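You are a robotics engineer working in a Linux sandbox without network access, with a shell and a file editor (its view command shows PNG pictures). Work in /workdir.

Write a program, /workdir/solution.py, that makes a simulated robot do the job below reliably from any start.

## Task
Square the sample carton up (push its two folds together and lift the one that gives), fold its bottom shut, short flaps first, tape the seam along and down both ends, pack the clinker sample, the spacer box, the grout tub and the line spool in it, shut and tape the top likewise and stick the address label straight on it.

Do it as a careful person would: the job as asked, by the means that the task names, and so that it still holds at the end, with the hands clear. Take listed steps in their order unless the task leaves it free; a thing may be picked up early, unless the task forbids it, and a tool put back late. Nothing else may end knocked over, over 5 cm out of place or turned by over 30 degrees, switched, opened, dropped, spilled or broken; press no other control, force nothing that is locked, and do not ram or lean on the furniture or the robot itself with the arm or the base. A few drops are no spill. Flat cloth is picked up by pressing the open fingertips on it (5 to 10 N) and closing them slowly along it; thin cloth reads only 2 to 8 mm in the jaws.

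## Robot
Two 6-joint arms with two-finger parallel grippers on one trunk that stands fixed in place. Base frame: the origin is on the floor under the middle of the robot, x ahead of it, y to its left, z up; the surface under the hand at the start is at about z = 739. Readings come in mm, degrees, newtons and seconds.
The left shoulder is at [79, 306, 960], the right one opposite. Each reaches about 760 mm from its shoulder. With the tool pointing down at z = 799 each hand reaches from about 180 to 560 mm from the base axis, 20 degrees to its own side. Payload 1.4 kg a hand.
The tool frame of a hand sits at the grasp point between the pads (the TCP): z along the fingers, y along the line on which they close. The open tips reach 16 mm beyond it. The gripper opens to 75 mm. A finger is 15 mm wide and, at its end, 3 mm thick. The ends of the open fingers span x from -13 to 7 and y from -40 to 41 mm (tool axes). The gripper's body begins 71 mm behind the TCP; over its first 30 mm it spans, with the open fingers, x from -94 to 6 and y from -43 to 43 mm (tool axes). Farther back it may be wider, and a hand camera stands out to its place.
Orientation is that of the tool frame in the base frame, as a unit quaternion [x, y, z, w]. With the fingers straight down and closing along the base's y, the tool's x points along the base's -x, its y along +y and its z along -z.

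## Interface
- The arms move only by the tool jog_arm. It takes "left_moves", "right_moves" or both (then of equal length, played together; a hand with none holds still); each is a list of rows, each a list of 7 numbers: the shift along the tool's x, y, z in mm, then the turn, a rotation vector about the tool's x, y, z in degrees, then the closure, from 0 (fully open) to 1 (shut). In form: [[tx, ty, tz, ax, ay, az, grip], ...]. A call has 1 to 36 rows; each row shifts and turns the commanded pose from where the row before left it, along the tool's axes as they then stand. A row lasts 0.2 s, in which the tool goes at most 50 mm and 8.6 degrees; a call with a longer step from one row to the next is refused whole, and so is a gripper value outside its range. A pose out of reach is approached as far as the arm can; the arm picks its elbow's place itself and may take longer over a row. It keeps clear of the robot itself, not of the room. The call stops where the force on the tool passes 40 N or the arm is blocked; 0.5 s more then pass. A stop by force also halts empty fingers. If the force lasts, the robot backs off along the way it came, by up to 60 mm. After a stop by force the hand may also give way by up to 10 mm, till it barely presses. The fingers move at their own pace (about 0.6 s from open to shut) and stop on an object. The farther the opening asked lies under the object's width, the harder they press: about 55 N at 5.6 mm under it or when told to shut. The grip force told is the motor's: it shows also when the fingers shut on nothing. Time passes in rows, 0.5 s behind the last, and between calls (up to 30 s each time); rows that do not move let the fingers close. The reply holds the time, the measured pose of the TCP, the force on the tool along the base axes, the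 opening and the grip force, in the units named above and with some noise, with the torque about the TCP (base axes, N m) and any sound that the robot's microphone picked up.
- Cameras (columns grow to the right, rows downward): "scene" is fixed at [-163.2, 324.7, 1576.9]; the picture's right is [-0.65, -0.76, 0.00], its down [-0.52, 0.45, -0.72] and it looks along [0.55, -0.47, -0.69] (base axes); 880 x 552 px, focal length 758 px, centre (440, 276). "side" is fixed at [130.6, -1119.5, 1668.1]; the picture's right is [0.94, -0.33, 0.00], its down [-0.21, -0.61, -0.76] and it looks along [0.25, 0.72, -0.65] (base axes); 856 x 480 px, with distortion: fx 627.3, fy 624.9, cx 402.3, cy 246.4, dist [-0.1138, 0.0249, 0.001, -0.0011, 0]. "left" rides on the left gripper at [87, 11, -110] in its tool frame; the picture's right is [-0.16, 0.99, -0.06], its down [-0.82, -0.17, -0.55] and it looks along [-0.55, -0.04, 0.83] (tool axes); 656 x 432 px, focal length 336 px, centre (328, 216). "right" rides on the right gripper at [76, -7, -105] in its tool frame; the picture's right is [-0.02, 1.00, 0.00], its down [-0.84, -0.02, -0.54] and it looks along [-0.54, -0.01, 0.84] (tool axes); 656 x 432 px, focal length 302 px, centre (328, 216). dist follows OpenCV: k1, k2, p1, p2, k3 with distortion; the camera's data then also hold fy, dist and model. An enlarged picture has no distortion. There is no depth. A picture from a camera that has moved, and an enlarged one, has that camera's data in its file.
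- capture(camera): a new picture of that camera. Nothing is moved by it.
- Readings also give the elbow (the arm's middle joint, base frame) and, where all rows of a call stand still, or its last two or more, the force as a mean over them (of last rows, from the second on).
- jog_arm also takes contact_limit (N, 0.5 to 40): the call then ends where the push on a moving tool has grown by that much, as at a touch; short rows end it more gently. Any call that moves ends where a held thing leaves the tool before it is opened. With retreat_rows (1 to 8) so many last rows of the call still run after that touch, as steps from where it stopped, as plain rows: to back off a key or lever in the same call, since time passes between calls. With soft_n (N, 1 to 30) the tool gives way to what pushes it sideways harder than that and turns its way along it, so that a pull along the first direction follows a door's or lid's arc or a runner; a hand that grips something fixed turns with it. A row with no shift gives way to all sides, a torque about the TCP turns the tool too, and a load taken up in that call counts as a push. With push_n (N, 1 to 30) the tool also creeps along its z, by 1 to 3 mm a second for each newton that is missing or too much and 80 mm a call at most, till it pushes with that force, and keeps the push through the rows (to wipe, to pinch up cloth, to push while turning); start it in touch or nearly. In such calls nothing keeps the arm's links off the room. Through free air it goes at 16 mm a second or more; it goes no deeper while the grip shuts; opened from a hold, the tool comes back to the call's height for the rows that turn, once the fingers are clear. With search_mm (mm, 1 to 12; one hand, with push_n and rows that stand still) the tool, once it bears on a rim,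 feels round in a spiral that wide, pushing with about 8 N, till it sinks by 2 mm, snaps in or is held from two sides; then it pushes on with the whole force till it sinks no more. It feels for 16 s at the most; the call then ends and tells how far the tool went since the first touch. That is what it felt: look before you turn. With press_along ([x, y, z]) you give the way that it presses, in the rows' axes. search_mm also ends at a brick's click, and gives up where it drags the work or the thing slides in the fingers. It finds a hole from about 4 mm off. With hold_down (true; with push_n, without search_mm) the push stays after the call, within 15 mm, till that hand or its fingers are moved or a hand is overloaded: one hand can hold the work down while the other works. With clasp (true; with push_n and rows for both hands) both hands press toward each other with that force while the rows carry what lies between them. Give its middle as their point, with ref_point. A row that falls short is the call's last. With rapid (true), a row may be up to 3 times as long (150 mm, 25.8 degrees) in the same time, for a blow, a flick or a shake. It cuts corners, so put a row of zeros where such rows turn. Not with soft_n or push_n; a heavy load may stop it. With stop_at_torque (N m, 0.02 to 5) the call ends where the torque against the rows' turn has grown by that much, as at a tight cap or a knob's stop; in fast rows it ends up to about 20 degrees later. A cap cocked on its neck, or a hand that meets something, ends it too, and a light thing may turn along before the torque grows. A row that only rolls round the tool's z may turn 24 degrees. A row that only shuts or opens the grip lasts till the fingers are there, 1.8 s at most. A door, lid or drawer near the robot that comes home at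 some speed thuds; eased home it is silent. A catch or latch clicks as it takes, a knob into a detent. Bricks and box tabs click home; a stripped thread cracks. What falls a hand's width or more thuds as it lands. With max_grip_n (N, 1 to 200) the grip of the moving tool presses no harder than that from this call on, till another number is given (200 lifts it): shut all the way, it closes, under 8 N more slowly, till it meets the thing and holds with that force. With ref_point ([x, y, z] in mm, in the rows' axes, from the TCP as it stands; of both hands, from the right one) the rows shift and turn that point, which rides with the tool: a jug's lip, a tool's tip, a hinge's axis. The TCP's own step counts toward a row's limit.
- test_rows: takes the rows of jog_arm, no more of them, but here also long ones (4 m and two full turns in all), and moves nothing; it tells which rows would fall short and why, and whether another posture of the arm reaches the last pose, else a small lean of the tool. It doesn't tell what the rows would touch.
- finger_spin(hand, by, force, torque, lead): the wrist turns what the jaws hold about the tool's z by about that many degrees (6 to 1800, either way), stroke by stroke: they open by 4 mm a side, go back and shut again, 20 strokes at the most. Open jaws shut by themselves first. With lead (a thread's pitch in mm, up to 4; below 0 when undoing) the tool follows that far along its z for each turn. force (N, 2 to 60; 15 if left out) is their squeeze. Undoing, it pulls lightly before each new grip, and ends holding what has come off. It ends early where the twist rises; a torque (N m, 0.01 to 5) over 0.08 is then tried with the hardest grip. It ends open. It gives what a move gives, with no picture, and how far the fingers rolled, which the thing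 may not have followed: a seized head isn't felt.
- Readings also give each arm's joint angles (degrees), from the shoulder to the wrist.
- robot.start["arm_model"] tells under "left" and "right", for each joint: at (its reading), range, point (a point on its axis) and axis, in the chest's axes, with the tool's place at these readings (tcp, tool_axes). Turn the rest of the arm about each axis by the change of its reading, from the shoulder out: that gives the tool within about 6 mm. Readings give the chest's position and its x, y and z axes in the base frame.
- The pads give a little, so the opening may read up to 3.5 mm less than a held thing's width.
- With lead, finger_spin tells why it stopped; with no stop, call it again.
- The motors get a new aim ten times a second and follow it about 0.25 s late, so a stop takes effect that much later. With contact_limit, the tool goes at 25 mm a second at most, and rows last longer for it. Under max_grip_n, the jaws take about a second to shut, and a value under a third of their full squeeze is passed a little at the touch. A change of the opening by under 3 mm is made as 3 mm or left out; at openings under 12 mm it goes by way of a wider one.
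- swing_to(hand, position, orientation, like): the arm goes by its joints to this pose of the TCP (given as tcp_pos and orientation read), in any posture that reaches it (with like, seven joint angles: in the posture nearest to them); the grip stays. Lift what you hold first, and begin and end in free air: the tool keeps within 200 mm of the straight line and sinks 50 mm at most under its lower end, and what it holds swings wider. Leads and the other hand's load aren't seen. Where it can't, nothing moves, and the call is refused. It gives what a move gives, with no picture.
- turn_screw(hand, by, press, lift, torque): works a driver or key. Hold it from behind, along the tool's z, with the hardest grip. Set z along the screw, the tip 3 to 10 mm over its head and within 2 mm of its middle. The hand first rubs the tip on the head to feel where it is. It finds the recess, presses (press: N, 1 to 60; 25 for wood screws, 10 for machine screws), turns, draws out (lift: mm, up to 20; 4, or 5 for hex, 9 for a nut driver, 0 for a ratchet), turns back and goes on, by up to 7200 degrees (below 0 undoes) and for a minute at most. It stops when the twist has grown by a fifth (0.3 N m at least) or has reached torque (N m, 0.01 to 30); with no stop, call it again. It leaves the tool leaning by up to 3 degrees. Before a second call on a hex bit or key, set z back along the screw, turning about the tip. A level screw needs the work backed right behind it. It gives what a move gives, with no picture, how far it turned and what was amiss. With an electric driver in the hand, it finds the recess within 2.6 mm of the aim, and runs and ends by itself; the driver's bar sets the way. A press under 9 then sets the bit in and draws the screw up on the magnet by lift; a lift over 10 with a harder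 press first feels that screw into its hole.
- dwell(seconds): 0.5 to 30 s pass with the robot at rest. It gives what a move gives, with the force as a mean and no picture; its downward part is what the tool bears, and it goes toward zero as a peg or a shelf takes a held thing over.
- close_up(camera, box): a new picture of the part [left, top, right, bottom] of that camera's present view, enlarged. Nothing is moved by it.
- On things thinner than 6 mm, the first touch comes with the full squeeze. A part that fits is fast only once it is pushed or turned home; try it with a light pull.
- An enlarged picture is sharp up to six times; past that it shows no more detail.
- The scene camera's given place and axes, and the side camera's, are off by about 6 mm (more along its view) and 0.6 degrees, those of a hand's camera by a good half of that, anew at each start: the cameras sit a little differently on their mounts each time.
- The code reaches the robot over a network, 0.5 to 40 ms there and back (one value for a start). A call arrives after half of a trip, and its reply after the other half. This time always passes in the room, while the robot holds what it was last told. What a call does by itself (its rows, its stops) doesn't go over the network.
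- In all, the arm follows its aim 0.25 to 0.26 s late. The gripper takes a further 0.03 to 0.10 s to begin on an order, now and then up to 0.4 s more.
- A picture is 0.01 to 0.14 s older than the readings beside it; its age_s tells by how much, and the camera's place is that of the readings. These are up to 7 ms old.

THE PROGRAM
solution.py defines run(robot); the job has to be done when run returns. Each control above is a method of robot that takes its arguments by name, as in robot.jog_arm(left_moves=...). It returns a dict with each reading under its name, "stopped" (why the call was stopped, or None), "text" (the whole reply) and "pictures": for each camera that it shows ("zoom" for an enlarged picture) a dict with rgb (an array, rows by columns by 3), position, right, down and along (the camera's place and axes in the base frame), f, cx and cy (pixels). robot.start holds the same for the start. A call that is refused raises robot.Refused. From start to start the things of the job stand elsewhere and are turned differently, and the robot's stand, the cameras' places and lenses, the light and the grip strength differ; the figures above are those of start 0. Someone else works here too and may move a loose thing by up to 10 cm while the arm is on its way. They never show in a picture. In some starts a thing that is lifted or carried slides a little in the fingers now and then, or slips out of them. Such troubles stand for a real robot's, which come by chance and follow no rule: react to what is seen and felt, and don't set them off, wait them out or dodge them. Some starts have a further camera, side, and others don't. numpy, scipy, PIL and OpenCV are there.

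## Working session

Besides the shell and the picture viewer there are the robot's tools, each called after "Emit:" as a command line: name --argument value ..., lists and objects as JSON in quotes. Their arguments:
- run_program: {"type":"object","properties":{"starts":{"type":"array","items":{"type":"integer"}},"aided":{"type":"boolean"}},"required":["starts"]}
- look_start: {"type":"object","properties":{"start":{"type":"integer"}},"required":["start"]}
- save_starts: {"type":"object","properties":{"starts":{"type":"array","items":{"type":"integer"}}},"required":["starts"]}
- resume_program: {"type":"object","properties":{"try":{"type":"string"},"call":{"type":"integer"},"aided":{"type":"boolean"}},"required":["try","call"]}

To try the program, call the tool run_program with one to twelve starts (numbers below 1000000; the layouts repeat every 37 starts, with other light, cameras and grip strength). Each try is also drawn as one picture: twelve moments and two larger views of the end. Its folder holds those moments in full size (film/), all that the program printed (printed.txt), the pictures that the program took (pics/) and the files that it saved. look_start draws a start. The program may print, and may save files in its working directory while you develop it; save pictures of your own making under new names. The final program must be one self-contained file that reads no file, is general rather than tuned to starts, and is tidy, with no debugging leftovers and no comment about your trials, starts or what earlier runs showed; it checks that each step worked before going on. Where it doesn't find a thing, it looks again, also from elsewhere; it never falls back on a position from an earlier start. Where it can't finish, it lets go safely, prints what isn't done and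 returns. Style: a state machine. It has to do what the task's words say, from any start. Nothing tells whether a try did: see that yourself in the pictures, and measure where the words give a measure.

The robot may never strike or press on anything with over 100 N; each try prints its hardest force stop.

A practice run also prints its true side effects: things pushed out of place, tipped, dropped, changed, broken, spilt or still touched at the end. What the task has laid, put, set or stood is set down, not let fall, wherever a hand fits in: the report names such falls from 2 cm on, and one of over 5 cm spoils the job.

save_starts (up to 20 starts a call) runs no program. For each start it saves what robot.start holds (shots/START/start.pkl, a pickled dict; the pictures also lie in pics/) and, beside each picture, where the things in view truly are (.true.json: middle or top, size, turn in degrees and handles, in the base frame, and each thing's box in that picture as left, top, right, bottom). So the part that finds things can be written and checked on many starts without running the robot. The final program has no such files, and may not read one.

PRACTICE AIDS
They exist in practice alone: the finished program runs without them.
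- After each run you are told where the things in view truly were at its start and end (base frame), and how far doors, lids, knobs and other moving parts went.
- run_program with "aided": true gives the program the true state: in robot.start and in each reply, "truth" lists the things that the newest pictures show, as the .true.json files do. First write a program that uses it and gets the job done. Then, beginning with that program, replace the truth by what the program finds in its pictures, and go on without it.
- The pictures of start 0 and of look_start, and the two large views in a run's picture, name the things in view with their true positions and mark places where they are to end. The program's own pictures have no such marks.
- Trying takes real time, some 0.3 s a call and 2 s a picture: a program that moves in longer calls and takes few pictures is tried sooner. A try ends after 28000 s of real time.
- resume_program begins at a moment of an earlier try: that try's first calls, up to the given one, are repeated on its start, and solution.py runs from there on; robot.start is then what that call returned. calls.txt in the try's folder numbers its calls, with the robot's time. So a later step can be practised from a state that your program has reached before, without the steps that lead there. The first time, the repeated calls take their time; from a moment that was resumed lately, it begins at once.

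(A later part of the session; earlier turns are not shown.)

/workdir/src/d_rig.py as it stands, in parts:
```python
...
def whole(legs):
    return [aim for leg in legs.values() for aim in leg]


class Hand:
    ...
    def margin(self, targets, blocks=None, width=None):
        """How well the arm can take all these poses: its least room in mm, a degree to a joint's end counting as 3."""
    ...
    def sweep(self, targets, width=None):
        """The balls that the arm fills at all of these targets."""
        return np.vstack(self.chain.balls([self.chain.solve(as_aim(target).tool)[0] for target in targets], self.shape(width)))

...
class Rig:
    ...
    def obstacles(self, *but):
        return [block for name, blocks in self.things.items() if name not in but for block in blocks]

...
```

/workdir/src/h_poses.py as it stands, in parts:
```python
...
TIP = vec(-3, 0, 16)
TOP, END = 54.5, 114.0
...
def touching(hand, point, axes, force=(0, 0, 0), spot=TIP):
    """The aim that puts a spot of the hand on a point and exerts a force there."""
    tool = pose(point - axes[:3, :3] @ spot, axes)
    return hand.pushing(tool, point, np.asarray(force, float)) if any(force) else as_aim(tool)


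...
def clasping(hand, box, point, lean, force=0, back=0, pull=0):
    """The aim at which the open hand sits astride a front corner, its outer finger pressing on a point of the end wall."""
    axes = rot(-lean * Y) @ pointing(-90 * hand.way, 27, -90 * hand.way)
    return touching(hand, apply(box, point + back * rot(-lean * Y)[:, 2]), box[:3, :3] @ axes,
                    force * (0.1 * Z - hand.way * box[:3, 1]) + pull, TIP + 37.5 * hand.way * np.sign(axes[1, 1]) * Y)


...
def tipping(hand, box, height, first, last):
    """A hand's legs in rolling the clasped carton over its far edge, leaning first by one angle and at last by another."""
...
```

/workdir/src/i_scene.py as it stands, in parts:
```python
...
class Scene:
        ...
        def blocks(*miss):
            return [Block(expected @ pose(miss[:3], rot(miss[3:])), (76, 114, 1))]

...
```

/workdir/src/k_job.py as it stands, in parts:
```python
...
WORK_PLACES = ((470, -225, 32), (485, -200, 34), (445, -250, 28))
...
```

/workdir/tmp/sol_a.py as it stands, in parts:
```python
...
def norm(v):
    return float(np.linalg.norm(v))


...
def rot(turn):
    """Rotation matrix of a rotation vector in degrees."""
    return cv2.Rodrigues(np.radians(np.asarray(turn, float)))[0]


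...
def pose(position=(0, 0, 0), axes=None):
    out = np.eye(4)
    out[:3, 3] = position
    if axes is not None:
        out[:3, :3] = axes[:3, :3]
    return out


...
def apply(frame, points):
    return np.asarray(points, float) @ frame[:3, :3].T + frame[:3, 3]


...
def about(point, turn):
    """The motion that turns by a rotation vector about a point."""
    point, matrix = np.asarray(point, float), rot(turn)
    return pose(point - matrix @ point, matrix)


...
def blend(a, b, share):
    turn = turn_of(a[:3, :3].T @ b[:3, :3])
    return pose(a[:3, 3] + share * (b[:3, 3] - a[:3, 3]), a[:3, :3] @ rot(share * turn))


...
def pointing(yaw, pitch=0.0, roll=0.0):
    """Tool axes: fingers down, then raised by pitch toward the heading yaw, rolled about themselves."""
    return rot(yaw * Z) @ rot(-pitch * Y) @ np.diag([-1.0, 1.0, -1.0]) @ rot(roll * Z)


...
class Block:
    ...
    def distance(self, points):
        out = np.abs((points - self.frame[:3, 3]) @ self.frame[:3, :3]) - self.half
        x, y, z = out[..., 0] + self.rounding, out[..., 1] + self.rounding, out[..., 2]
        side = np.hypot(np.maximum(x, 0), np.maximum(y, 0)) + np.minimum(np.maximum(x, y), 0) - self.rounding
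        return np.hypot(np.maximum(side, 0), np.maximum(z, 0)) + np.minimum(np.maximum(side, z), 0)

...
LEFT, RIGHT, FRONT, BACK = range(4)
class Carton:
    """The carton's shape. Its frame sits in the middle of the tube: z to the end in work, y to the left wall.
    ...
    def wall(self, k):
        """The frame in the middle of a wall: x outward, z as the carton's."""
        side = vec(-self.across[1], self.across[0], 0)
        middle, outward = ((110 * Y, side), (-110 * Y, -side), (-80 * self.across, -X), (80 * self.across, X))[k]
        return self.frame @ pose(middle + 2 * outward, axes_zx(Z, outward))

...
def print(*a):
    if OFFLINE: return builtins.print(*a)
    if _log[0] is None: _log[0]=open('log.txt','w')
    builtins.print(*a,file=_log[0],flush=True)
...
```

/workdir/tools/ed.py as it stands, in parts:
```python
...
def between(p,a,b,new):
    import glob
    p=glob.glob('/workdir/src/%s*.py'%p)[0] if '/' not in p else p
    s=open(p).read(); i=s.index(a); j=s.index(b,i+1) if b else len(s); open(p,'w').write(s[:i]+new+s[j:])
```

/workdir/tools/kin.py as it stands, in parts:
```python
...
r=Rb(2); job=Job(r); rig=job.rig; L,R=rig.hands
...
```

```bash
cd /workdir && cat src/i_scene.py src/b_arm.py
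```

```text
# ---------------------------------------------------------------- the scene

LINE_OF_SIGHT = unit((-0.3, 0, 0.95))


class Scene:
    """Where the things are, as last seen, and the ways to look at them."""

    def __init__(self, rig):
        self.rig, self.places, self.views = rig, {}, []
        self.carton = self.edge = None

    def note(self, name, place, floor=0.0):
        self.places[name] = vec(*place)
        self.rig.things[name] = [block.moved(pose(floor * Z)) for block in KINDS[name].shape(*place)]
        if name == CARTON:
            self.carton = Carton(*place, True, False, 2)

    def note_carton(self, carton):
        self.carton, self.rig.things[CARTON] = carton, carton.blocks()

    def survey(self):
        """Look over the bench from many sides, calibrate on these views and find the bench in them."""
        rig, views, postures = self.rig, [], []
        rig.things = {"unseen": [Block(pose((600, 0, -39)), (900, 2000, 340)), Block(pose((820, 0, 111)), (400, 2000, 500))]}
        rig.right.travel(rig.right.chain.forward(vec(*SURVEY["right"][-1])), 0)
        for hand in rig.hands:
            for joints in SURVEY[hand.side]:
                hand.travel(hand.chain.forward(vec(*joints)), 0)
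                hand.move(hand.aim)
                views.append(rig.see(hand.side))
                postures.append([rig.left.joints, rig.right.joints])
        for y in (130, -200, -530):
            views += rig.close_ups(vec(480, y, 0), 270)
        calibrate(rig, views, postures + postures[-1:] * (len(views) - len(postures)))
        self.edge = placed(*scan(bench_edge, (), np.arange(-14, 14, 0.5), views,
                                 lambda grid: (abs(grid[..., 1] + 200) < 3) & (grid[..., 0] < 430))[0])
        self.note_bench()
        return views

    def note_bench(self):
        """The bench counts as a little lower than it is; a slanted wall stands for all that is at its back."""
        backdrop = self.edge @ pose((400, 0, 0), rot(35 * Y)) @ pose((100, 0, 150))
        self.rig.things = {"bench": [Block(self.edge @ pose((400, 0, -60)), (800, 2000, 100))],
                           "backdrop": [Block(backdrop, (200, 2000, 400))]}

    def clear_of(self, points, *but):
        """How far each point is from the nearest known thing on the bench."""
        blocks = self.rig.obstacles("bench", "backdrop", *but)
        return np.min([np.full(points.shape[:-1], 999.0), *(block.distance(points) for block in blocks)], axis=0)

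    def find(self, name, views, radius=math.inf, least=0.35):
        """Look for a thing in these views within a radius of its last place; tell whether it was found."""
        kind, last = KINDS[name], self.places.get(name)
        sizes = kind.sizes if last is None else last[3:]
        spread = [4, 4, 0.7 * np.ptp(kind.yaws[:2]), *(0.06 * (last is None) * size for size in sizes)]
        others = self.rig.obstacles("bench", "backdrop", name)

        def allowed(grid):
            coarse = self.clear_of(grid[::4, ::4] + 15 * Z, name) > 5
            near = True if last is None else np.linalg.norm(grid[..., :2] - last[:2], axis=-1) < radius
            return cv2.resize(np.uint8(coarse), grid.shape[1::-1]) * near * (apply(inverse(self.edge), grid)[..., 0] > 0)

        def fitted(guess):
            middle = vec(*guess[:2], 20)
            nearest = sorted((view for view in views if view.frames(middle)), key=lambda view: view.scale(middle))
            return fit(kind.shape, [*guess, *sizes], spread, nearest[:6], others)

        def fits():
            if last is not None:
                yield fitted(last[:3])
            yield from map(fitted, scan(kind.shape, sizes, kind.yaws, views, allowed))

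        best, quality = best_of(fits(), lambda result: result[1], math.inf if last is None else 0.45)
        self.quality = quality
        if quality > least:
            self.note(name, best[0])
        return quality > least

    def review(self, names):
        """Note which of these things new pictures plainly show elsewhere; tell whether there are any."""
        views, moved = self.glance(vec(450, -170, 20), 400), False
        for name in names:
            last, carton = self.places[name], self.carton
            if self.find(name, views, 130, 0.42) and norm(self.places[name][:2] - last[:2]) > 9:
                moved = True
            else:
                self.note(name, last)
                self.carton = carton
        return moved

    def viewpoint(self, hand, point, distance, turn=0):
        """A free pose from which the hand's camera looks at a point."""
        bearing = hand.bearing(point) + turn
        poses = (pose(point, pointing(bearing + aside, pitch)) @ pose(-hand.camera[:3, 3] - far * distance * LINE_OF_SIGHT)
                 for far in (1, 1.3, 0.85) for aside in (0, -25, 25, -50, 50) for pitch in (15, 30, 0, 45))
        return choose(poses, lambda tool: min(hand.margin([tool]), ball_clearance(hand.sweep([tool]), hand.other.body())),
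                      "look at the work", enough=30, least=10)

    def look(self, hand, point, distance=330, turn=0):
        hand.travel(self.viewpoint(hand, point, distance, turn))
        hand.move(hand.aim)
        return self.rig.see(hand.side)

    def locate(self, name, hand):
        """Find a thing again, first from where the hand is and then from elsewhere; tell how far it has moved."""
        last = self.places.get(name, vec(460, 300 * hand.way - 100))
        middle = vec(*last[:2], 20)
        views = [self.rig.see(hand.side), *self.rig.close_ups(middle, 250)]
        for turn, radius in ((0, 130), (35, 160), (-35, 250), (None, math.inf)):
            if self.find(name, views, radius):
                return norm(self.places[name][:2] - last[:2])
            if turn is not None:
                views.append(self.look(hand, middle, 380, turn))
        raise Trouble(f"the {name} is not to be seen")

    def glance(self, centre, radius):
        """New pictures from where the hands are and from the fixed cameras."""
        return [*(self.rig.see(side) for side in SIDES), *self.rig.close_ups(centre, radius)]

    def track(self, shift=6.0, turn=2.5, corner=0.0, flaps=0.0, unknown=(), rivals=()):
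        """Correct the carton's state by new pictures and tell whether it was found.

        The numbers tell how unsure each part of the state is; unknown flaps may stand at any angle;
        rivals are quite other states that it may be in.
        """
        self.views = self.glance(self.carton.frame[:3, 3], 260)
        spread = vec(shift, shift, turn, corner, flaps, flaps, flaps, flaps)
        cartons = [self.carton, *rivals]
        carton, quality = self.best_fit(cartons, spread)
        if quality < 0.38:
            offsets = itertools.product(range(-120, 121, 48), range(-120, 121, 48), (0, -20, 20))
            starts = (start.moved(start.place + offset) for offset, start in itertools.product(offsets, cartons))
            carton, quality = self.best_fit([carton, self.best_fit(starts, (16, 16, 8, 0, 0, 0, 0, 0))[0]], spread)
        self.quality = quality
        if quality > 0.28:
            self.note_carton(carton)
            for k in unknown:
                self.expect({k: self.flap_angle(k)})
        return quality > 0.28

    def best_fit(self, cartons, spread):
        """Of some guesses at the carton, the one that can be fitted best to the last views, fitted, and how well."""
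        others = self.rig.obstacles("bench", "backdrop", CARTON)

        def fitted(old):
            def carton_at(x, y, yaw, corner, *flaps):
                return Carton(x, y, yaw, old.lying, old.sealed, corner, flaps)

            state, quality = fit(lambda *state: carton_at(*state).blocks(), (*old.place, old.corner, *old.flaps), spread, self.views, others)
            return carton_at(*state), quality

        return max(map(fitted, cartons), key=lambda result: result[1])

    def flap_angle(self, k, benefit=0.08):
        """The angle at which a flap shows best; the expected one has the benefit of the doubt."""
        others = self.carton.blocks()
        del others[k]
        fits = (fit(lambda angle: [self.carton.flap(k, angle)], [start], [2], self.views, others) for start in range(-18, 91, 6))
        return max((quality + benefit * (abs(angle - self.carton.flaps[k]) < 12), angle) for (angle,), quality in fits)[1]

    def contrast(self, spot, aside):
        """How much a spot of the carton stands out from the card on both sides of it in the last views; None if unseen."""
        points = apply(self.carton.frame, np.outer((-1, 0, 1), aside)[:, None] + np.outer(range(-6, 7, 3), X) + spot)
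        colours = [contrasts(view.colours(points)).mean(1) for view in self.views
                   if in_sight(view, points.reshape(-1, 3), self.rig.obstacles("bench", "backdrop")).all()]
        return max((min(norm(middle - one), norm(middle - other)) for one, middle, other in colours), default=None)

    def covered(self, spots, aside):
        """For each of the spots that is in sight, whether something other than card shows there."""
        return [value > 0.075 for value in (self.contrast(spot, aside) for spot in spots) if value is not None]

    def tape_shows(self):
        """Whether the last views show tape along the seam, and whether on the end walls, as far as these are in sight."""
        top = self.covered([(0, y, TOP + 2) for y in range(-90, 91, 30)], 45 * X)
        return 2 * sum(top) > len(top), all(self.covered([(0, y, 28) for y in (-END - 3, END + 3)], 45 * X))

    def label_shows(self):
        return any(self.covered([(x, y, TOP + 2) for x in (-40, -55) for y in (-20, 0, 20)], 85 * Y))

    def label_place(self, expected, spread):
        """The label's middle and turn (x, y, yaw) on the carton, as the last views show it near a pose."""
        def blocks(*miss):
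            return [Block(expected @ pose(miss[:3], rot(miss[3:])), (76, 114, 1))]

        miss, quality = fit(blocks, np.zeros(6), spread, self.views)
        seen_label(self, expected, miss, quality, blocks(*miss))
        miss *= quality > 0.3
        return vec(*(inverse(self.carton.frame) @ blocks(*miss)[0].frame)[:2, 3], miss[5])

    def read_flaps(self):
        """Take the angles of all flaps from the last views; what lies under a folded flap is shut, and likely so under tape."""
        self.expect(dict.fromkeys(range(4), 90))
        front = self.flap_angle(FRONT, 0.15 * self.tape_shows()[0])
        self.expect({FRONT: front, BACK: front})
        self.expect({BACK: self.flap_angle(BACK, 0.15 if front > 72 else 0.05)})
        for k in (LEFT, RIGHT) * int(self.carton.flaps[2:].max() < 22):
            self.expect({k: self.flap_angle(k, 0)})

    def expect(self, angles):
        """Take some flaps (number: angle) to stand otherwise."""
        old = self.carton
        self.note_carton(Carton(*old.place, old.lying, old.sealed, old.corner, [angles.get(*flap) for flap in enumerate(old.flaps)]))


# ---------------------------------------------------------------- arm model

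class Chain:
    """Kinematics of one arm: a turntable, three parallel pitch joints, a wrist yaw and a roll."""

    USED = [0, 1, 3, 4, 5, 6]
    STIFFNESS = vec(78, 75, 75, 9.5, 9.5, 9.5)
    MASS = vec(0, 1.47, 0.98, 0.47, 0.4, 0.7)

    def __init__(self, model, chest):
        self.base = np.eye(4)
        self.at = np.array(model["at"])[self.USED]
        self.range = np.array(model["range"])[self.USED]
        self.point = np.array(model["point"])[self.USED] + chest
        self.axis = unit(np.array(model["axis"])[self.USED])
        self.tool = pose(np.array(model["tcp"]) + chest,
                         Rotation.from_matrix(np.array(model["tool_axes"]).T).as_matrix())
        upright = vec(0, 0, 90, 90, 90, 0)
        links = self.links(upright)
        self.tool = links[-1] @ self.tool
        self.point = np.array([apply(link, p) for link, p in zip(links, self.point)])
        self.axis = np.array([link[:3, :3] @ a for link, a in zip(links, self.axis)])
        self.at = upright
        self.foot = self.point[0]
        wrist = vec(self.point[5][0], self.foot[1], self.point[4][2])
        self.wrist_in_tool = apply(inverse(self.tool), wrist)
        self.wrist_drop = self.point[3][2] - wrist[2]
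        upper, fore = self.point[2] - self.point[1], self.point[3] - self.point[2]
        self.upper, self.fore = norm(upper), norm(fore)
        self.fore_lean = atan2(fore[0], fore[2])
        self.sense = np.sign([self.axis[0][2], self.axis[4][0], self.axis[5][2]])
        self.centre = np.array([self.foot, self.point[1] + upper / 2, self.point[2] + fore / 2,
                                wrist + vec(30, 0, 15), wrist, apply(self.tool, (-36, 0, -95))])

    def links(self, joints):
        """The motion of each link from the reference posture, for one posture or a stack of them."""
        change = np.radians(np.asarray(joints) - self.at)
        out, total = [], self.base
        for k, (point, axis) in enumerate(zip(self.point, self.axis)):
            twist = np.zeros((4, 4))
            twist[:3, :3] = [[0, -axis[2], axis[1]], [axis[2], 0, -axis[0]], [-axis[1], axis[0], 0]]
            twist[:3, 3] = -twist[:3, :3] @ point
            angle = change[..., k, None, None]
            total = total @ (np.eye(4) + np.sin(angle) * twist + (1 - np.cos(angle)) * (twist @ twist))
            out.append(total)
        return out

    def forward(self, joints):
        return self.links(joints)[-1] @ self.tool

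    def skeleton(self, joints):
        """The joints' axes, a point on each and the links' centres of mass."""
        links = np.array(self.links(joints))
        turned = [np.einsum("kij,kj->ki", links[:, :3, :3], v) for v in (self.axis, self.point, self.centre)]
        return turned[0], turned[1] + links[:, :3, 3], turned[2] + links[:, :3, 3]

    def droop(self, joints):
        """Degrees by which the arm's own weight turns each joint beyond its reading, through flex and play."""
        axes, points, centres = self.skeleton(joints)
        outward = np.triu(np.tile(self.MASS, (6, 1)))
        torques = np.cross(outward @ centres - outward.sum(1, keepdims=True) * points, axes)[:, 2] * 0.00981
        return vec(0, 0.05, 0.05, 0.3, 0.3, 0.3) * torques + vec(0, 0, 0, 0.13, 0.13, 0.13) * np.tanh(torques / 0.05)

    def give(self, joints, point, force):
        """Degrees by which the soft joints stay behind their command while a point of the hand exerts a force."""
        axes, points, _ = self.skeleton(joints)
        return np.degrees(np.cross(axes, point - points) @ force / 1000 / self.STIFFNESS)

    def solve(self, tool):
        """Joint angles for a tool pose, and the degrees left to the nearest limit (below 0: out of reach)."""
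        tool = inverse(self.base) @ tool
        wrist = apply(tool, self.wrist_in_tool)
        yaw = heading(wrist - self.foot)
        c, s = cos(yaw), sin(yaw)
        m = np.array([[c, s, 0], [-s, c, 0], [0, 0, 1]]) @ tool[:3, :3] @ self.tool[:3, :3].T
        side = math.degrees(math.asin(max(-1.0, min(1.0, -m[1, 2]))))
        pitch, roll = atan2(m[0, 2], m[2, 2]), atan2(m[1, 0], m[1, 1])
        out = math.hypot(*(wrist - self.foot)[:2]) - (self.point[1][0] - self.foot[0]) + self.wrist_drop * sin(pitch)
        up = wrist[2] - self.point[1][2] + self.wrist_drop * cos(pitch)
        span = math.hypot(out, up)
        beyond = max(0.0, span - self.upper - self.fore)
        bend = (span ** 2 - self.upper ** 2 - self.fore ** 2) / (2 * self.upper * self.fore)
        bend = math.degrees(math.acos(max(-1.0, min(1.0, bend))))
        shoulder = atan2(out, up) - atan2(self.fore * sin(bend), self.upper + self.fore * cos(bend))
        elbow = bend - self.fore_lean
        joints = self.at + vec(yaw * self.sense[0], shoulder, elbow, pitch - shoulder - elbow,
                               side * self.sense[1], roll * self.sense[2])
        spare = min((joints - self.range[:, 0]).min(), (self.range[:, 1] - joints).min(), bend - 12 - beyond)
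        return joints, float(spare)

    def balls(self, joints, hand):
        """The hand's balls (given in the tool frame), the wrist and the arm as balls in the base frame."""
        links = self.links(joints)
        motor = apply(self.tool, self.wrist_in_tool) + 60 * X
        parts = [(links[5] @ self.tool, hand),
                 (links[3], string_of_balls(motor, self.point[3], 30, 3)),
                 (links[2], string_of_balls(self.point[3], self.point[2] + (10, -36, 62), 33, 8)),
                 (links[1], string_of_balls(self.point[2], (self.point[1] + self.point[2]) / 2, 45, 3))]
        return np.concatenate([carried(link, balls) for link, balls in parts], axis=-2)


def string_of_balls(start, end, radius, count):
    return np.array([(*p, radius) for p in np.linspace(start, end, count)])


def carried(frame, balls):
    """Balls (x, y, z, radius) moved by a pose or by each of a stack of poses."""
    centres = balls[:, :3] @ np.swapaxes(frame[..., :3, :3], -1, -2) + frame[..., None, :3, 3]
    return np.concatenate([centres, np.broadcast_to(balls[:, 3:], (*centres.shape[:-1], 1))], axis=-1)


@functools.lru_cache(maxsize=None)
def hand_balls(width):
    """Motor, palm and fingers as balls in the tool frame."""
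    balls = [(-44, 0, z, 31) for z in (-115, -145, -175)]
    balls += [(x, y, -78, 14) for x in (-80, -44, -8) for y in (-32, 0, 32)]
    for way in (-1, 1):
        for back in (0, 0.25, 0.5, 0.75, 1):
            radius = 2 + 10 * back
            balls += [(x, way * (width / 2 + radius), 14 - 68 * back, radius)
                      for x in np.linspace(-11 - 71 * back, 7 - radius, 2 + int(2 * back))]
    return np.array(balls, float)


class Block:
    """A box, or a cylinder along its frame's z."""

    def __init__(self, frame, size, colour=None):
        """The size of a box has three numbers, that of a cylinder two."""
        self.frame, self.size, self.colour = frame, size, colour
        self.half = vec(size[0], size[-2], size[-1]) / 2
        self.rounding = self.half[0] if len(size) == 2 else 0.0

    def moved(self, motion):
        return Block(motion @ self.frame, self.size, self.colour)

    def distance(self, points):
        out = np.abs((points - self.frame[:3, 3]) @ self.frame[:3, :3]) - self.half
        x, y, z = out[..., 0] + self.rounding, out[..., 1] + self.rounding, out[..., 2]
        side = np.hypot(np.maximum(x, 0), np.maximum(y, 0)) + np.minimum(np.maximum(x, y), 0) - self.rounding
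        return np.hypot(np.maximum(side, 0), np.maximum(z, 0)) + np.minimum(np.maximum(side, z), 0)

    def hides(self, points, eye):
        """Which of the points it hides from the eye."""
        back = inverse(self.frame)
        eye, half = apply(back, eye), self.half - 0.4
        way = apply(back, points) - eye + 1e-9
        enter, leave = np.sort([(-half - eye) / way, (half - eye) / way], axis=0)
        if self.rounding:
            square, middle = (way[:, :2] ** 2).sum(1), -way[:, :2] @ eye[:2]
            chord = np.sqrt(np.maximum(middle ** 2 - square * (eye[:2] @ eye[:2] - half[0] ** 2), 0))
            enter[:, :2], leave[:, :2] = ((middle - chord) / square)[:, None], ((middle + chord) / square)[:, None]
        return np.maximum(enter.max(1), 0) < np.minimum(leave.min(1), 1)


def trunk(base):
    return [Block(base @ pose((-40, 0, 430)), (400, 1200, 860)),
            *(Block(base @ pose((62, y, 900)), (150, 230)) for y in (-300, 300))]


def block_clearance(balls, blocks):
    return np.min([(block.distance(balls[..., :3]) - balls[..., 3]).min(axis=-1) for block in blocks], axis=0)


def ball_clearance(balls, others):
    a, b = balls[..., :3], others[:, :3]
    square = (a ** 2).sum(-1)[..., None] + (b ** 2).sum(-1) - 2 * a @ b.T
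    return (np.sqrt(np.maximum(square, 0)) - balls[..., 3:] - others[:, 3]).min(axis=(-1, -2))


def route(chain, start, goal, clearance, margin):
    """Postures of a free way between two postures, by up to two stations; None where none is found."""
    lever = vec(7, 7, 6, 4, 3, 2)
    ends = clearance(np.array([start, goal])) - 2

    def length(a, b):
        return np.linalg.norm((a - b) * lever, axis=-1)

    def leg(a, b):
        return np.linspace(a, b, int(length(a, b) / 20) + 2)[1:]

    def free(postures):
        near = [room + margin / 200 * length(postures, end) for room, end in zip(ends, (start, goal))]
        return clearance(postures) >= np.minimum(margin, np.minimum(*near))

    if free(leg(start, goal)).all():
        return leg(start, goal)
    random = np.random.default_rng(0)
    low, high = chain.range[:, 0] + 5, chain.range[:, 1] - 5
    low[2] = 28
    for count in (150, 700):
        stations = start + np.clip(random.uniform(-0.5, 1.5, (count, 1)), 0, 1) * (goal - start)
        stations += (random.normal(0, 20, (count, 6)) - vec(0, 12, 0, 0, 0, 0)) * random.uniform(0.2, 1.5, (count, 1))
        stations = np.clip(stations, low, high)
        stations = stations[free(stations)]
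        first = [s for s in stations if free(leg(start, s)).all()]
        last = [s for s in stations if free(leg(s, goal)).all()]
        pairs = sorted(itertools.product(first, last), key=lambda p: length(start, p[0]) + length(*p) + length(p[1], goal))
        for a, b in pairs[:60] + pairs[60::max(1, len(pairs) // 400)]:
            if free(leg(a, b)).all():
                return np.vstack([leg(start, a), leg(a, b), leg(b, goal)])
    return None
```

```bash
cd /workdir && cat exp/job.py; echo ------; cat tools/dry.py; echo ------; cat tools/dry_extra.py; echo -----; cat tools/kin.py; echo ----; cat tools/sp.py; echo ----; cat tools/ed.py tools/sum.sh tools/mk.sh
```

```text
# ---- dev logging
STOP=None; STRICT=False; GAUGE=[np.eye(4)]; LAST={}; NPIC=[0]
def oracle(T):
    P={k[14:]:v for k,v in T.items() if k.startswith('sample carton ')}
    th=[P[k]['now'] if k!='back wall' else 180-P[k]['now'] for k in P if k.endswith('wall')]
    th=th[0] if th else LAST.get('th',90); LAST['th']=th
    d=vec(sin(th),-cos(th),0); n=vec(cos(th),sin(th),0)
    W={'left':(110*Y+2*n,-n),'right':(-110*Y-2*n,n),'front':(-80*d-2*X,X),'back':(80*d+2*X,-X)}
    m,w=[],[]
    if 'sample carton' in T: m+=[W['front'][0]]; w+=[T['sample carton']['centre']]
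    for k,v in P.items():
        k=k.split()
        if k[0]=='inside': continue
        c,inw=W[k[0]]
        if k[1]=='wall': m+=[c,c+60*Z]; w+=[v['centre'],np.array(v['centre'])+60*np.array(v['axis'])]
        else:
            e=Z if k[1]=='bottom' else -Z; pv=c+e*(46.5 if k[0] in SIDES else 50.5); f=v['now']
            m+=[pv,pv+40*(e*cos(f)+inw*sin(f)),pv+60*np.cross(e,inw)]; w+=[v['pivot'],v['centre'],np.array(v['pivot'])+60*np.array(v['axis'])]
    if len(m)<3: return None,th,{}
    m,w=np.array(m),np.array(w,float); A=Rotation.align_vectors(w-w.mean(0),m-m.mean(0))[0].as_matrix()
    return GAUGE[0]@pose(w.mean(0)-A@m.mean(0),A),th,{k[:-5]:v['now'] for k,v in P.items() if k.endswith('flap')}
def true_place(n):
    t=TRUTH.get({'tape gun':'red tape gun','spare roll':'spare tape roll','label feeder':'address label'}.get(n,n))
    if t is None: return np.zeros(3)
    p=vec(*t['centre']); yaw=t['yaw']
    if n=='tape gun': p=np.array(t['handles'][0])+rot(yaw*Z)@vec(128,24,0)
    if n in('sample carton','label feeder'): yaw+=90
    return vec(*apply(GAUGE[0],p)[:2],yaw+heading(GAUGE[0][:3,0]))
def fresh(job):
    for k in [k for k in TRUTH if k.startswith('sample carton')]: del TRUTH[k]
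def true_carton(job):
    B,th,F=oracle(TRUTH)
    if B is None: return None,'unseen'
    c=job.scene.carton; names=[w+' bottom' for w in ('left','right','front','back')]
    if c.sealed: B=B@pose(axes=rot(180*Y)); names=[w+' top' for w in ('left','right','back','front')]
    D=inverse(c.frame)@B
    return B,f"d{I(D[:3,3])}{I(turn_of(D))} W{th:.0f} F "+' '.join('%.0f'%F[n] if n in F else '?' for n in names)
def probe(job,tag,pic=False):
    if OFFLINE or not TRUTH: return
    rig=job.rig; fresh(job); v=rig.close_ups(job.scene.carton.frame[:3,3],230) if pic else rig.see('scene'); B,s=true_carton(job)
    if pic: shot(tag,[cv2.resize(w.rgb,(400,400*w.rgb.shape[0]//w.rgb.shape[1])) for w in v][:1])
    c=job.scene.carton.frame if B is None else B
    H=[f"{h.side[0].upper()}{I(apply(inverse(c)@h.tool,TIP))}f{I(h.force@c[:3,:3])}w{h.width:.1f}" for h in rig.hands if norm(h.tool[:3,3]-c[:3,3])<290]
    if job.porter.under_way and job.porter.under_way.name==GUN:
        G=inverse(c)@rig.right.tool@inverse(shifted(LAST.get('grip',WORKING_GRIP),-29*Z)); H=H[:1]+['roller'+I(apply(G,ROLLER)),'lean %.0f'%atan2(-G[1,0],-G[2,0]),'f'+I(rig.right.force@c[:3,:3])]
    if s==LAST.get('s'): s=''
    else: LAST['s']=s
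    print(' ',rig.robot._n,tag,s,*H,rig.heard[LAST.get('h',0):]); LAST['h']=len(rig.heard)
def shot(tag,ims):
    NPIC[0]+=1; sheet(ims,'p%02d_%s.png'%(NPIC[0],tag),len(ims))
def wrap_method(cls,name):
    def deco(f):
        old=getattr(cls,name); new=functools.wraps(old)(lambda *a,**k:f(old,*a,**k)); setattr(cls,name,new)
    return deco
@wrap_method(Scene,'track')
def _(old,self,*a,**k):
    fresh(JOB); ok=old(self,*a,**k); c=self.carton
    print(' ',self.rig.robot._n,'track',I(c.place),'W%.0f'%c.corner,I(c.flaps),'q%.2f'%self.quality,'| true',true_carton(JOB)[1] if TRUTH else '')
    shot('track',[overlay(v,c.blocks(),260) for v in self.views]); save('p%02d'%NPIC[0],dict(views=self.views,carton=c,truth=dict(TRUTH),gauge=GAUGE[0],things=self.rig.things))
    return ok
@wrap_method(Scene,'find')
def _(old,self,name,views,*a):
    first=name not in self.places; was=self.places.get(name); ok=old(self,name,views,*a)
    if (not first or not ok) and not(len(a)>1 and (not ok or norm(self.places[name][:2]-was[:2])<9)):
        e=self.places[name][:3]-true_place(name) if TRUTH and ok else np.zeros(3); e[2]=wrap(e[2],180)*(len(KINDS[name].yaws)>1)
        print(' ',self.rig.robot._n,'find',name,I(self.places.get(name,[])[:3]),'q%.2f'%self.quality,'err',I(e))
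        if not ok or norm(e)>5: NPIC[0]+=1; save('f%02d'%NPIC[0],dict(views=views,name=name,places=self.places,edge=self.edge,things=self.rig.things,truth=dict(TRUTH),gauge=GAUGE[0]))
    return ok
@wrap_method(Porter,'put')
def _(old,self,t):
    old(self,t)
    if t.site.floor and TRUTH and not OFFLINE:
        TRUTH.pop(t.name,0); self.rig.see(t.hand.side); u=TRUTH.get(t.name); c=self.scene.carton
        print('  put',t.name,'m%d'%t.margin,u and I(apply(inverse(c.frame)@GAUGE[0],u['centre']))+' yaw %d'%wrap(u['yaw']-c.place[2]+90,180))
class Halt(Exception): pass
def staged(name):
    @wrap_method(Job,name)
    def _(old,self):
        if name==STOP or (name+'2'==STOP and self.scene.carton.sealed): raise Halt
        print(self.rig.robot._n,name.upper())
        try: out=old(self)
        except Trouble as t:
            import traceback; print('  at','>'.join(f.name for f in traceback.extract_tb(t.__traceback__) if f.name not in('run','_','<lambda>','move','<genexpr>')))
            if OFFLINE or STRICT: print(t); raise Halt(t)
            if self.scene.carton: probe(self,'trouble',True)
            raise
        if name=='survey' and TRUTH and not OFFLINE:
            N=[n for n in (*LOADS,CARTON,FEEDER,'spare roll') if n in self.scene.places and (n!='spare roll' or 'spare tape roll' in TRUTH)]
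            a=np.array([[*true_place(n)[:2],0] for n in N]); b=np.array([[*self.scene.places[n][:2],0] for n in N]); a0,b0=a-a.mean(0),b-b.mean(0)
            A=rot(atan2(np.cross(a0,b0)[:,2].sum(),(a0*b0).sum())*Z); GAUGE[0]=pose(b.mean(0)-A@a.mean(0)-TRUTH['spacer box']['foot_top_z'][0]*Z,A)
            print('  gauge',I(b.mean(0)-a.mean(0)),'%.1f'%heading(A[:,0]),'resid %.1f'%np.abs(a0@A.T-b0).max(),'W',self.work_place,list(self.rig.fixed))
        return out
for _n in 'spread recover realign hold_shut survey clear draw square stand ready_gun fold_short fold_long tape lay_gun tip_over pack peel_label stick_label tidy'.split():
    if hasattr(Job,_n): staged(_n)
def run(robot):
    global JOB
    JOB=Job(robot)
    try: JOB.run()
    except Halt as h:
        if OFFLINE and h.args: raise h.args[0]

_tr=[None]
@wrap_method(Rig,'jog')
def _(old,self,rows,options):
    try: return old(self,rows,options)
    finally:
        if not OFFLINE:
            if _tr[0] is None: _tr[0]=open('trace.txt','w')
            f=sys._getframe(); N=[]
            while f: N+=[f.f_code.co_name]*(f.f_code.co_name not in('_','<lambda>','run','move','<module>')); f=f.f_back
            s=''; T={t['name']:t for t in self.last}; c=JOB.scene.carton; B=np.eye(4)
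            if c is not None:
                B=c.frame
                if any(k.startswith('sample carton') for k in T):
                    fresh(JOB); TRUTH.update(T); s=true_carton(JOB)[1]
            H=[f"{h.side[0].upper()}{I(apply(inverse(B)@h.tool,TIP))}e{I((h.tool-p[-1][1].tool)[:3,3]@B[:3,:3])}f{I(h.force@B[:3,:3])}w{h.width:.1f}" for h,p in rows.items()]
            builtins.print(self.robot._n-1,'<'.join(N[:2]),*H,s,self.heard[LAST.get('t',0):],'|',*[I(h.joints)+I(h.model.solve(p[-1][0])[0]) for h,p in rows.items()],file=_tr[0],flush=True); LAST['t']=len(self.heard)
def seen_slip(porter,name,slip,q,views,blocks,hand,grip):
    t=TRUTH.get({'tape gun':'red tape gun'}.get(name,name)); s=''; LAST['grip']=grip@pose(slip[:3],rot(slip[3:]))
    if t: s=I(apply(grip@inverse(hand.tool)@GAUGE[0],t['centre']))+''.join(I(apply(grip@inverse(hand.tool)@GAUGE[0],h)) for h in t.get('handles',[]))
    print('  slip',name,I(slip),'q%.2f'%q,'true centre',s); shot('slip',[overlay(v,blocks,260) for v in views])
@wrap_method(Scene,'tape_shows')
def _(old,self):
    if OFFLINE: return True,True
    f=lambda c:'-' if c is None else str(min(9,int(c*40)))
    print('  tape',*(''.join(f(self.contrast((0,y,z),45*X)) for z in range(45,-20,-5)) for y in (END+3,-END-3)),old(self)); return old(self)

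def seen_label(scene,expected,miss,q,blocks):
    t=TRUTH.get('address label'); s=t and I(apply(inverse(expected)@GAUGE[0],t['centre']))+' yaw %d tilt %s'%(wrap(t['yaw']+heading(GAUGE[0][:3,0])-scene.carton.place[2],180),t.get('tilt'))
    print('  label',I(miss),'q%.2f'%q,'true',s); shot('label',[overlay(v,blocks,260) for v in scene.views])
def seen_push(job,excess):
    if OFFLINE or not TRUTH or not STOP: return
    fresh(job); job.rig.see('scene'); builtins.print('  push f%.0f W%.1f x%.0f'%(norm(job.right.force[:2]),oracle(TRUTH)[1],excess),file=_tr[0],flush=True)
------
# kinematic dry run of the job on layouts: dry.py [-v] [layouts]
import sys,os; os.environ['OMP_NUM_THREADS']='1'; sys.path[:0]=['/workdir/tools','/workdir']
from mock import *
import pickle, time, traceback
from multiprocessing import Pool
LAY=pickle.load(open('/workdir/tmp/lay.pkl','rb')); V='-v' in sys.argv; OUT=[]
S.print=lambda *a:OUT.append(' '.join(map(str,a))) if V else None
def survey(self):
    for h in self.rig.hands: h.chain.base=S.about(h.chain.foot-739*S.Z,-1*S.Y)@S.pose(-739*S.Z); h.start_from_here()
    self.edge=S.placed(*LAY[K]['edge']); self.note_bench(); return []
def find(self,name,views,*a):
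    if name not in self.places:
        p=LAY[K][name]
        if name=='crayon pack' and p[1]<LAY[K]['label feeder'][1]+120: return False
        if len(p)==5: p=p*[1,1,0,1,1]
        self.note(name,p)
    return True
S.Scene.survey=survey; S.Scene.find=find; S.Scene.track=lambda self,*a,**k:True; S.Porter.true_grip=lambda s,t:t.grip
S.Rig.see=lambda *a:None; S.Rig.close_ups=lambda *a:[]
_grip=S.Hand.grip; _take=S.Porter.take; HELD={}
def take(self,t):
    name,hand=t[:2]
    HELD[hand.side]=S.handling(name,self.scene.places[name]).width; OUT.append(hand.side[0].upper()+':'+name.split()[-1][:3]); _take(self,t)
S.Porter.take=take
_t=S.Hand.take
def t(self,r):
    _t(self,r)
    if getattr(self,'jaws',9)<1: self.width=HELD.get(self.side,3); HELD[self.side+'x']=1
    elif HELD.pop(self.side+'x',0): HELD.pop(self.side,0)
S.Hand.take=t
_ch=S.choose
def choose(options,score,purpose,enough=15.,least=-3.):
    b,top=S.best_of(options,score,enough)
    if top<min(enough,5): OUT.append('[%s %d]'%(purpose,top))
    if top<least: raise S.Trouble('no room')
    return b
S.choose=choose
_ap=S.Porter.approach
def ap(self,name,pl):
    t=_ap(self,name,pl)
    if t.margin<8: OUT.append('[%d]'%t.margin)
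    return t
S.Porter.approach=ap
exec(open('/workdir/tools/dry_extra.py').read())
def one(k):
    global K; K=k; OUT.clear(); HELD.clear(); r=Rb(k); t0=time.time()
    try: S.run(r)
    except S.Trouble as e: OUT.append('FAIL '+'>'.join(f.name for f in traceback.extract_tb(e.__traceback__) if f.name not in('one','run','_','<lambda>','choose','ap'))+': '+str(e))
    return f"{k} n{r._n} {time.time()-t0:.0f}s W{S.WORK_PLACES.index(S.JOB.work_place)} "+('\n' if V else ' ').join(OUT)
if __name__=='__main__':
    ks=[int(a) for a in sys.argv[1:] if a!='-v'] or range(37)
    for o in (Pool(2).imap(one,ks) if len(ks)>1 else map(one,ks)): print(o)
------
_mg=S.Hand.margin; SEEN=[]
def mg(self,targets,blocks=None,width=None):
    m=_mg(self,targets,blocks,width); SEEN.append((m,self,list(targets),blocks,width)); return m
S.Hand.margin=mg
def why(m,h,T,blocks,width):
    worst=(999,)
    for i,t in enumerate(T):
        q,s=h.chain.solve(S.as_aim(t).tool); r=h.chain.range; d=np.minimum(q-r[:,0],r[:,1]-q)
        worst=min(worst,(3*s-300*(s<0),i,'j%d'%d.argmin() if d.min()<=s+1e-6 else 'far'))
        b=h.chain.balls(q,h.shape(width)); names={id(x):n[-6:] for n,B in h.rig.things.items() for x in B}
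        part=lambda k:'cam' if k<7 else 'motor' if k<10 else 'palm' if k<19 else 'fing' if k<len(b)-14-len(h.load) else 'load' if k<len(b)-14 else 'wrist' if k<len(b)-11 else 'arm'
        for x,off,bb in [(x,0,b) for x in (h.rig.obstacles() if blocks is None else blocks)]+[(x,15,b[:-3]) for x in S.trunk(h.chain.base)]:
            c=x.distance(bb[:,:3])-bb[:,3]-off; worst=min(worst,(c.min(),i,part(c.argmin())+'-'+('trunk' if off else names.get(id(x),'?'))))
    return '%s#%d/%d:%s'%(h.side[0],worst[1],len(T),worst[2])
def choose(options,score,purpose,enough=15.,least=-3.):
    b,top=S.best_of(options,score,enough)
    if b is not None and top<min(enough,5) and not(purpose[:6]=='square' and top>=least):
        SEEN.clear(); score(b)
        w=min(SEEN,key=lambda s:s[0]) if SEEN else None
        OUT.append('[%s %d %s]'%(purpose[:14],top,why(*w) if w and w[0]<top+7 else 'other'))
    if top<least: raise S.Trouble('no room')
    return b
S.choose=choose

_ps=S.Job.plan_squaring
def ps(self):
    p=_ps(self); f=lambda A:'%d/%d/%d'%(round(S.wrap(S.heading(A[:,1]),180)),round(np.degrees(np.arcsin(abs(A[2,1])))),round(S.atan2(A[2,0],-A[2,2])))
    t='sq %s %s'%tuple(map(f,p.axes.values())) if p.place is self.scene.carton.place else S.I(p.place-self.scene.carton.place)
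    if t not in OUT: OUT.append(t)
    return p
S.Job.plan_squaring=ps

import draw as DR, cv2
_fp=S.Porter.free_places
def fp(self,name,places,keep):
    cv2.imwrite('/workdir/tmp/k%d.png'%K,DR.draw(self.rig.things,self.scene.edge,'%d %s'%(K,name),keep[keep[:,2]-keep[:,3]<45])); return _fp(self,name,places,keep)
S.Porter.free_places=fp

S.Job.bend=lambda self,t:self.left.move(*t,step=8,turn=5,hold=2)
S.Hand.lag=lambda self,*a:(0,0)

S.Scene.label_shows=lambda s:True; S.Scene.label_place=lambda s,*a:S.vec(*S.LABEL,0)
_ji=S.Job.__init__
def ji(self,r): _ji(self,r); self.lean_limit=-1
S.Job.__init__=ji
_t2=S.Hand.take
def t2(self,r):
    j=getattr(self,'joints',None); _t2(self,r)
    if j is not None: self.joints=j
S.Hand.take=t2
_jog=S.Rig.jog
def jog(self,rows,o):
    out=_jog(self,rows,o)
    for h in rows: h.joints=h.readings_for(h.aim.tool)
    return out
S.Rig.jog=jog
-----
import sys; sys.path[:0]=['/workdir/tools','/workdir']
from mock import *
from solution import *
OUT=[]; exec(open('/workdir/tools/dry_extra.py').read().split('def choose')[0])
r=Rb(2); job=Job(r); rig=job.rig; L,R=rig.hands
for h in rig.hands: h.chain.base=about(h.chain.foot-739*Z,-1*Y)@pose(-BENCH_HEIGHT*Z)
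job.scene.edge=placed(250,-200,0); job.scene.note_bench()
def mw(h,T,w,*but):
    T=whole(T) if isinstance(T,dict) else T; B=rig.obstacles('backdrop',*but); m=h.margin(T,B,w); return '%d %s'%(m,why(m,h,T,B,w))
----
exec(open('/workdir/tools/kin.py').read())
for W in WORK_PLACES:
 for sealed in (False,True):
  c=Carton(*W,False,sealed)
  for h in rig.hands:
    R=[]
    for aside,y,roll in itertools.product(range(-60,71,5),range(-80,81,20),(0,180)):
        legs=spreading(h,c.frame,c.frame,1,2,y,pointing(-90,aside,roll))
        m=min(h.margin(whole(legs),rig.obstacles('backdrop'),50),h.margin(legs['reach'],c.blocks()[:2],50)); R.append((int(min(m,30)),aside,y,roll))
    R.sort(reverse=True); builtins.print(W,sealed,h.side[0],sum(r[0]>5 for r in R),R[:4])
----
def sub(p,a,b,n=1):
    import glob
    p=glob.glob('/workdir/src/%s*.py'%p)[0] if '/' not in p else p
    s=open(p).read(); assert a in s,(p,a); open(p,'w').write(s.replace(a,b) if n==0 else s.replace(a,b,n))
def between(p,a,b,new):
    import glob
    p=glob.glob('/workdir/src/%s*.py'%p)[0] if '/' not in p else p
    s=open(p).read(); i=s.index(a); j=s.index(b,i+1) if b else len(s); open(p,'w').write(s[:i]+new+s[j:])
#!/bin/bash
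# brief of the last run_program call: troubles and checks only
cd /workdir; n=${1:-$(ls runs | tail -1 | cut -d_ -f1)}; for d in runs/${n}_*; do echo "== $d"; grep -E '^  at |Trouble|Not done|carton is packed|>> #|Error|^  (tape|label|put) |REALIGN|SPREAD|DRAW' $d/log.txt | sed 's/Trouble in trying to /! /; s/  put \([a-z]*\) [a-z]*/ \1/; s/ yaw / /' | cut -c1-170 | awk '/^ [a-z]|^[0-9]+ [A-Z]/{printf " %s",$0;next}{print}'; done
#!/bin/bash
# usage: [STOP=state] mk.sh : builds solution.py from src/*.py + dev logging
cd /workdir; (cat src/*.py exp/dev.py exp/job.py "$@"; [ -n "$STOP" ] && echo "STOP='$STOP'"; echo "run=guarded(run)") > solution.py; python3 -m py_compile solution.py && echo built
```

```bash
cd /workdir && cp -r src old/src_087 && python3 - <<'EOF'
exec(open('tools/ed.py').read())
between('h_p','def clasping(','UNPINCHING =','''def tipping(hand, box, height, first, last):
    """A hand's legs in rolling the carton over its far edge, leaning first by one angle and at last by another.

    The open hand sits astride a front corner, its outer finger pressing on the end wall.
    """
    def at(angle, force=0, out=0, back=0):
        slide = np.interp(angle, (0, 40, 70, 90), (0, 117 + 0.8 * height, 117 + 0.8 * height, 210))
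        point = apply(about((84, 0, -130.5), angle * Y), (-66, hand.way * (END + out), height)) + (-slide, 0.6 * min(angle, 40), 0)
        lean = rot(-max(first - angle, last) * Y)
        axes = lean @ pointing(-90 * hand.way, 27, -90 * hand.way)
        return touching(hand, apply(box, point + back * lean[:, 2]), box[:3, :3] @ axes,
                        force * (0.1 * Z - hand.way * box[:3, 1]), TIP + 37.5 * hand.way * np.sign(axes[1, 1]) * Y)

    return {"reach": [at(0, 0, 25, 30), at(0, 0, 12)], "clasp": [at(0), at(0, 6)],
            "roll": [at(angle, 6) for angle in range(10, 91, 10)], "leave": [at(90), at(90, 0, 15), at(90, 0, 25, 45)]}


def dragging(hand, start, goal, way, angle, y, axes, drag):
    """The legs of pinching a long flap (way: 1 back, -1 front) from above and drawing the carton by it to another frame."""
    def at(box, up=0, pull=(0, 0, 0)):
        flap = box @ pose((80 * way, 0, 50.5), rot(-angle * way * Y))
        return touching(hand, apply(flap, (2 * way, y, 54 + up)), flap[:3, :3] @ axes, pull)

    shift = (at(goal).tool - at(start).tool)[:3, 3]
    return {"reach": [at(start, 46), at(start)],
            "draw": [*(at(blend(start, goal, share), 0, drag * shift / max(norm(shift), 8)) for share in (0.5, 1)), at(goal)],
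            "leave": [at(goal, 46)]}


def spreading(hand, box, y, axes):
    """The legs of pushing a long flap outward with the shut fingers: the front one for the left hand, else the back one."""
    def at(x, z, force=0):
        return touching(hand, apply(box, (-hand.way * x, hand.way * y, z)), box[:3, :3] @ axes, -hand.way * force * box[:3, 0])

    return {"reach": [at(55, 160), at(55, 112)], "press": [at(76, 110), at(88, 109, 1.2), at(100, 106, 1.8)],
            "leave": [at(80, 110), at(60, 112), at(55, 160)]}


''')
between('h_p','def spreading(hand, start','def long_fold','')
EOF
tools/mk.sh; cat > tools/sp.py <<'EOF'
exec(open('/workdir/tools/kin.py').read())
for W in WORK_PLACES:
 for sealed in (False,True):
  c=Carton(*W,False,sealed); best={}
  for h in rig.hands:
    Q=[]
    opts=itertools.product((-90,-105,-120),range(30,75,10),(0,180),range(0,61,20)) if h is L else itertools.product((0,30,60,90),(0,10,20,30),(0,-30,-60,-90,90,180),(0,25,50))
    for yaw,p,roll,y in opts:
        legs=spreading(h,c.frame,y,pointing(yaw,p,roll))
        m=min(h.margin(whole(legs),rig.obstacles('backdrop')+c.blocks()[:2],0),h.margin(legs['reach'],c.blocks(),0)+5)
        # the tip must be the only part to touch the flap
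        f=c.flap(FRONT if h is L else BACK,0); b=h.sweep(legs['press'][:1],0); d=f.distance(b[:,:3])-b[:,3]; tip=apply(legs['press'][0].tool,TIP)
        far=np.linalg.norm(b[:,:3]-tip,axis=1)>14
        Q.append((int(min(m,15)),int(d[far].min()),yaw,p,roll,y))
    Q.sort(reverse=True); builtins.print(W,sealed,h.side[0],sum(r[0]>5 for r in Q),Q[:5])
EOF
python3 tools/sp.py
```

```text
built
(470, -225, 32) False l 12 [(15, -1, -105, 60, 0, 20), (15, -6, -90, 50, 0, 40), (14, 5, -120, 60, 0, 20), (12, -7, -90, 60, 0, 20), (12, -7, -90, 60, 0, 0)]
(470, -225, 32) False r 29 [(15, 5, 0, 30, 90, 25), (15, 5, 0, 30, 90, 0), (15, 5, 0, 30, 0, 50), (15, 5, 0, 30, 0, 25), (15, 5, 0, 30, 0, 0)]
(470, -225, 32) True l 20 [(15, 4, -120, 50, 0, 40), (15, 0, -105, 40, 0, 60), (15, -1, -105, 60, 0, 20), (15, -2, -105, 50, 0, 40), (15, -2, -105, 50, 0, 20)]
(470, -225, 32) True r 64 [(15, 5, 0, 30, 90, 25), (15, 5, 0, 30, 90, 0), (15, 5, 0, 30, 0, 50), (15, 5, 0, 30, 0, 25), (15, 5, 0, 30, 0, 0)]
(485, -200, 34) False l 14 [(15, -1, -105, 60, 0, 20), (15, -2, -105, 50, 0, 40), (15, -6, -90, 50, 0, 40), (14, 5, -120, 60, 0, 20), (12, -7, -90, 60, 0, 20)]
(485, -200, 34) False r 22 [(15, 5, 0, 30, 90, 25), (15, 5, 0, 30, 90, 0), (15, 5, 0, 30, 0, 25), (15, 5, 0, 30, 0, 0), (15, 5, 0, 30, -90, 50)]
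(485, -200, 34) True l 24 [(15, 4, -120, 50, 0, 40), (15, 4, -120, 50, 0, 20), (15, 3, -120, 40, 0, 60), (15, 0, -105, 40, 0, 60), (15, -1, -105, 60, 0, 20)]
(485, -200, 34) True r 49 [(15, 5, 0, 30, 90, 25), (15, 5, 0, 30, 90, 0), (15, 5, 0, 30, 0, 50), (15, 5, 0, 30, 0, 25), (15, 5, 0, 30, 0, 0)]
(445, -250, 28) False l 11 [(15, -1, -105, 60, 0, 20), (12, -7, -90, 60, 0, 20), (12, -7, -90, 60, 0, 0), (10, -1, -105, 60, 0, 40), (10, -6, -90, 50, 0, 40)]
(445, -250, 28) False r 42 [(15, 5, 0, 30, 90, 25), (15, 5, 0, 30, 90, 0), (15, 5, 0, 30, 0, 50), (15, 5, 0, 30, 0, 25), (15, 5, 0, 30, 0, 0)]
(445, -250, 28) True l 19 [(15, 4, -120, 50, 0, 40), (15, 0, -105, 40, 0, 60), (15, -1, -105, 60, 0, 20), (15, -2, -105, 50, 0, 40), (15, -2, -105, 50, 0, 20)]
(445, -250, 28) True r 89 [(15, 5, 0, 30, 90, 25), (15, 5, 0, 30, 90, 0), (15, 5, 0, 30, 0, 50), (15, 5, 0, 30, 0, 25), (15, 5, 0, 30, 0, 0)]
```

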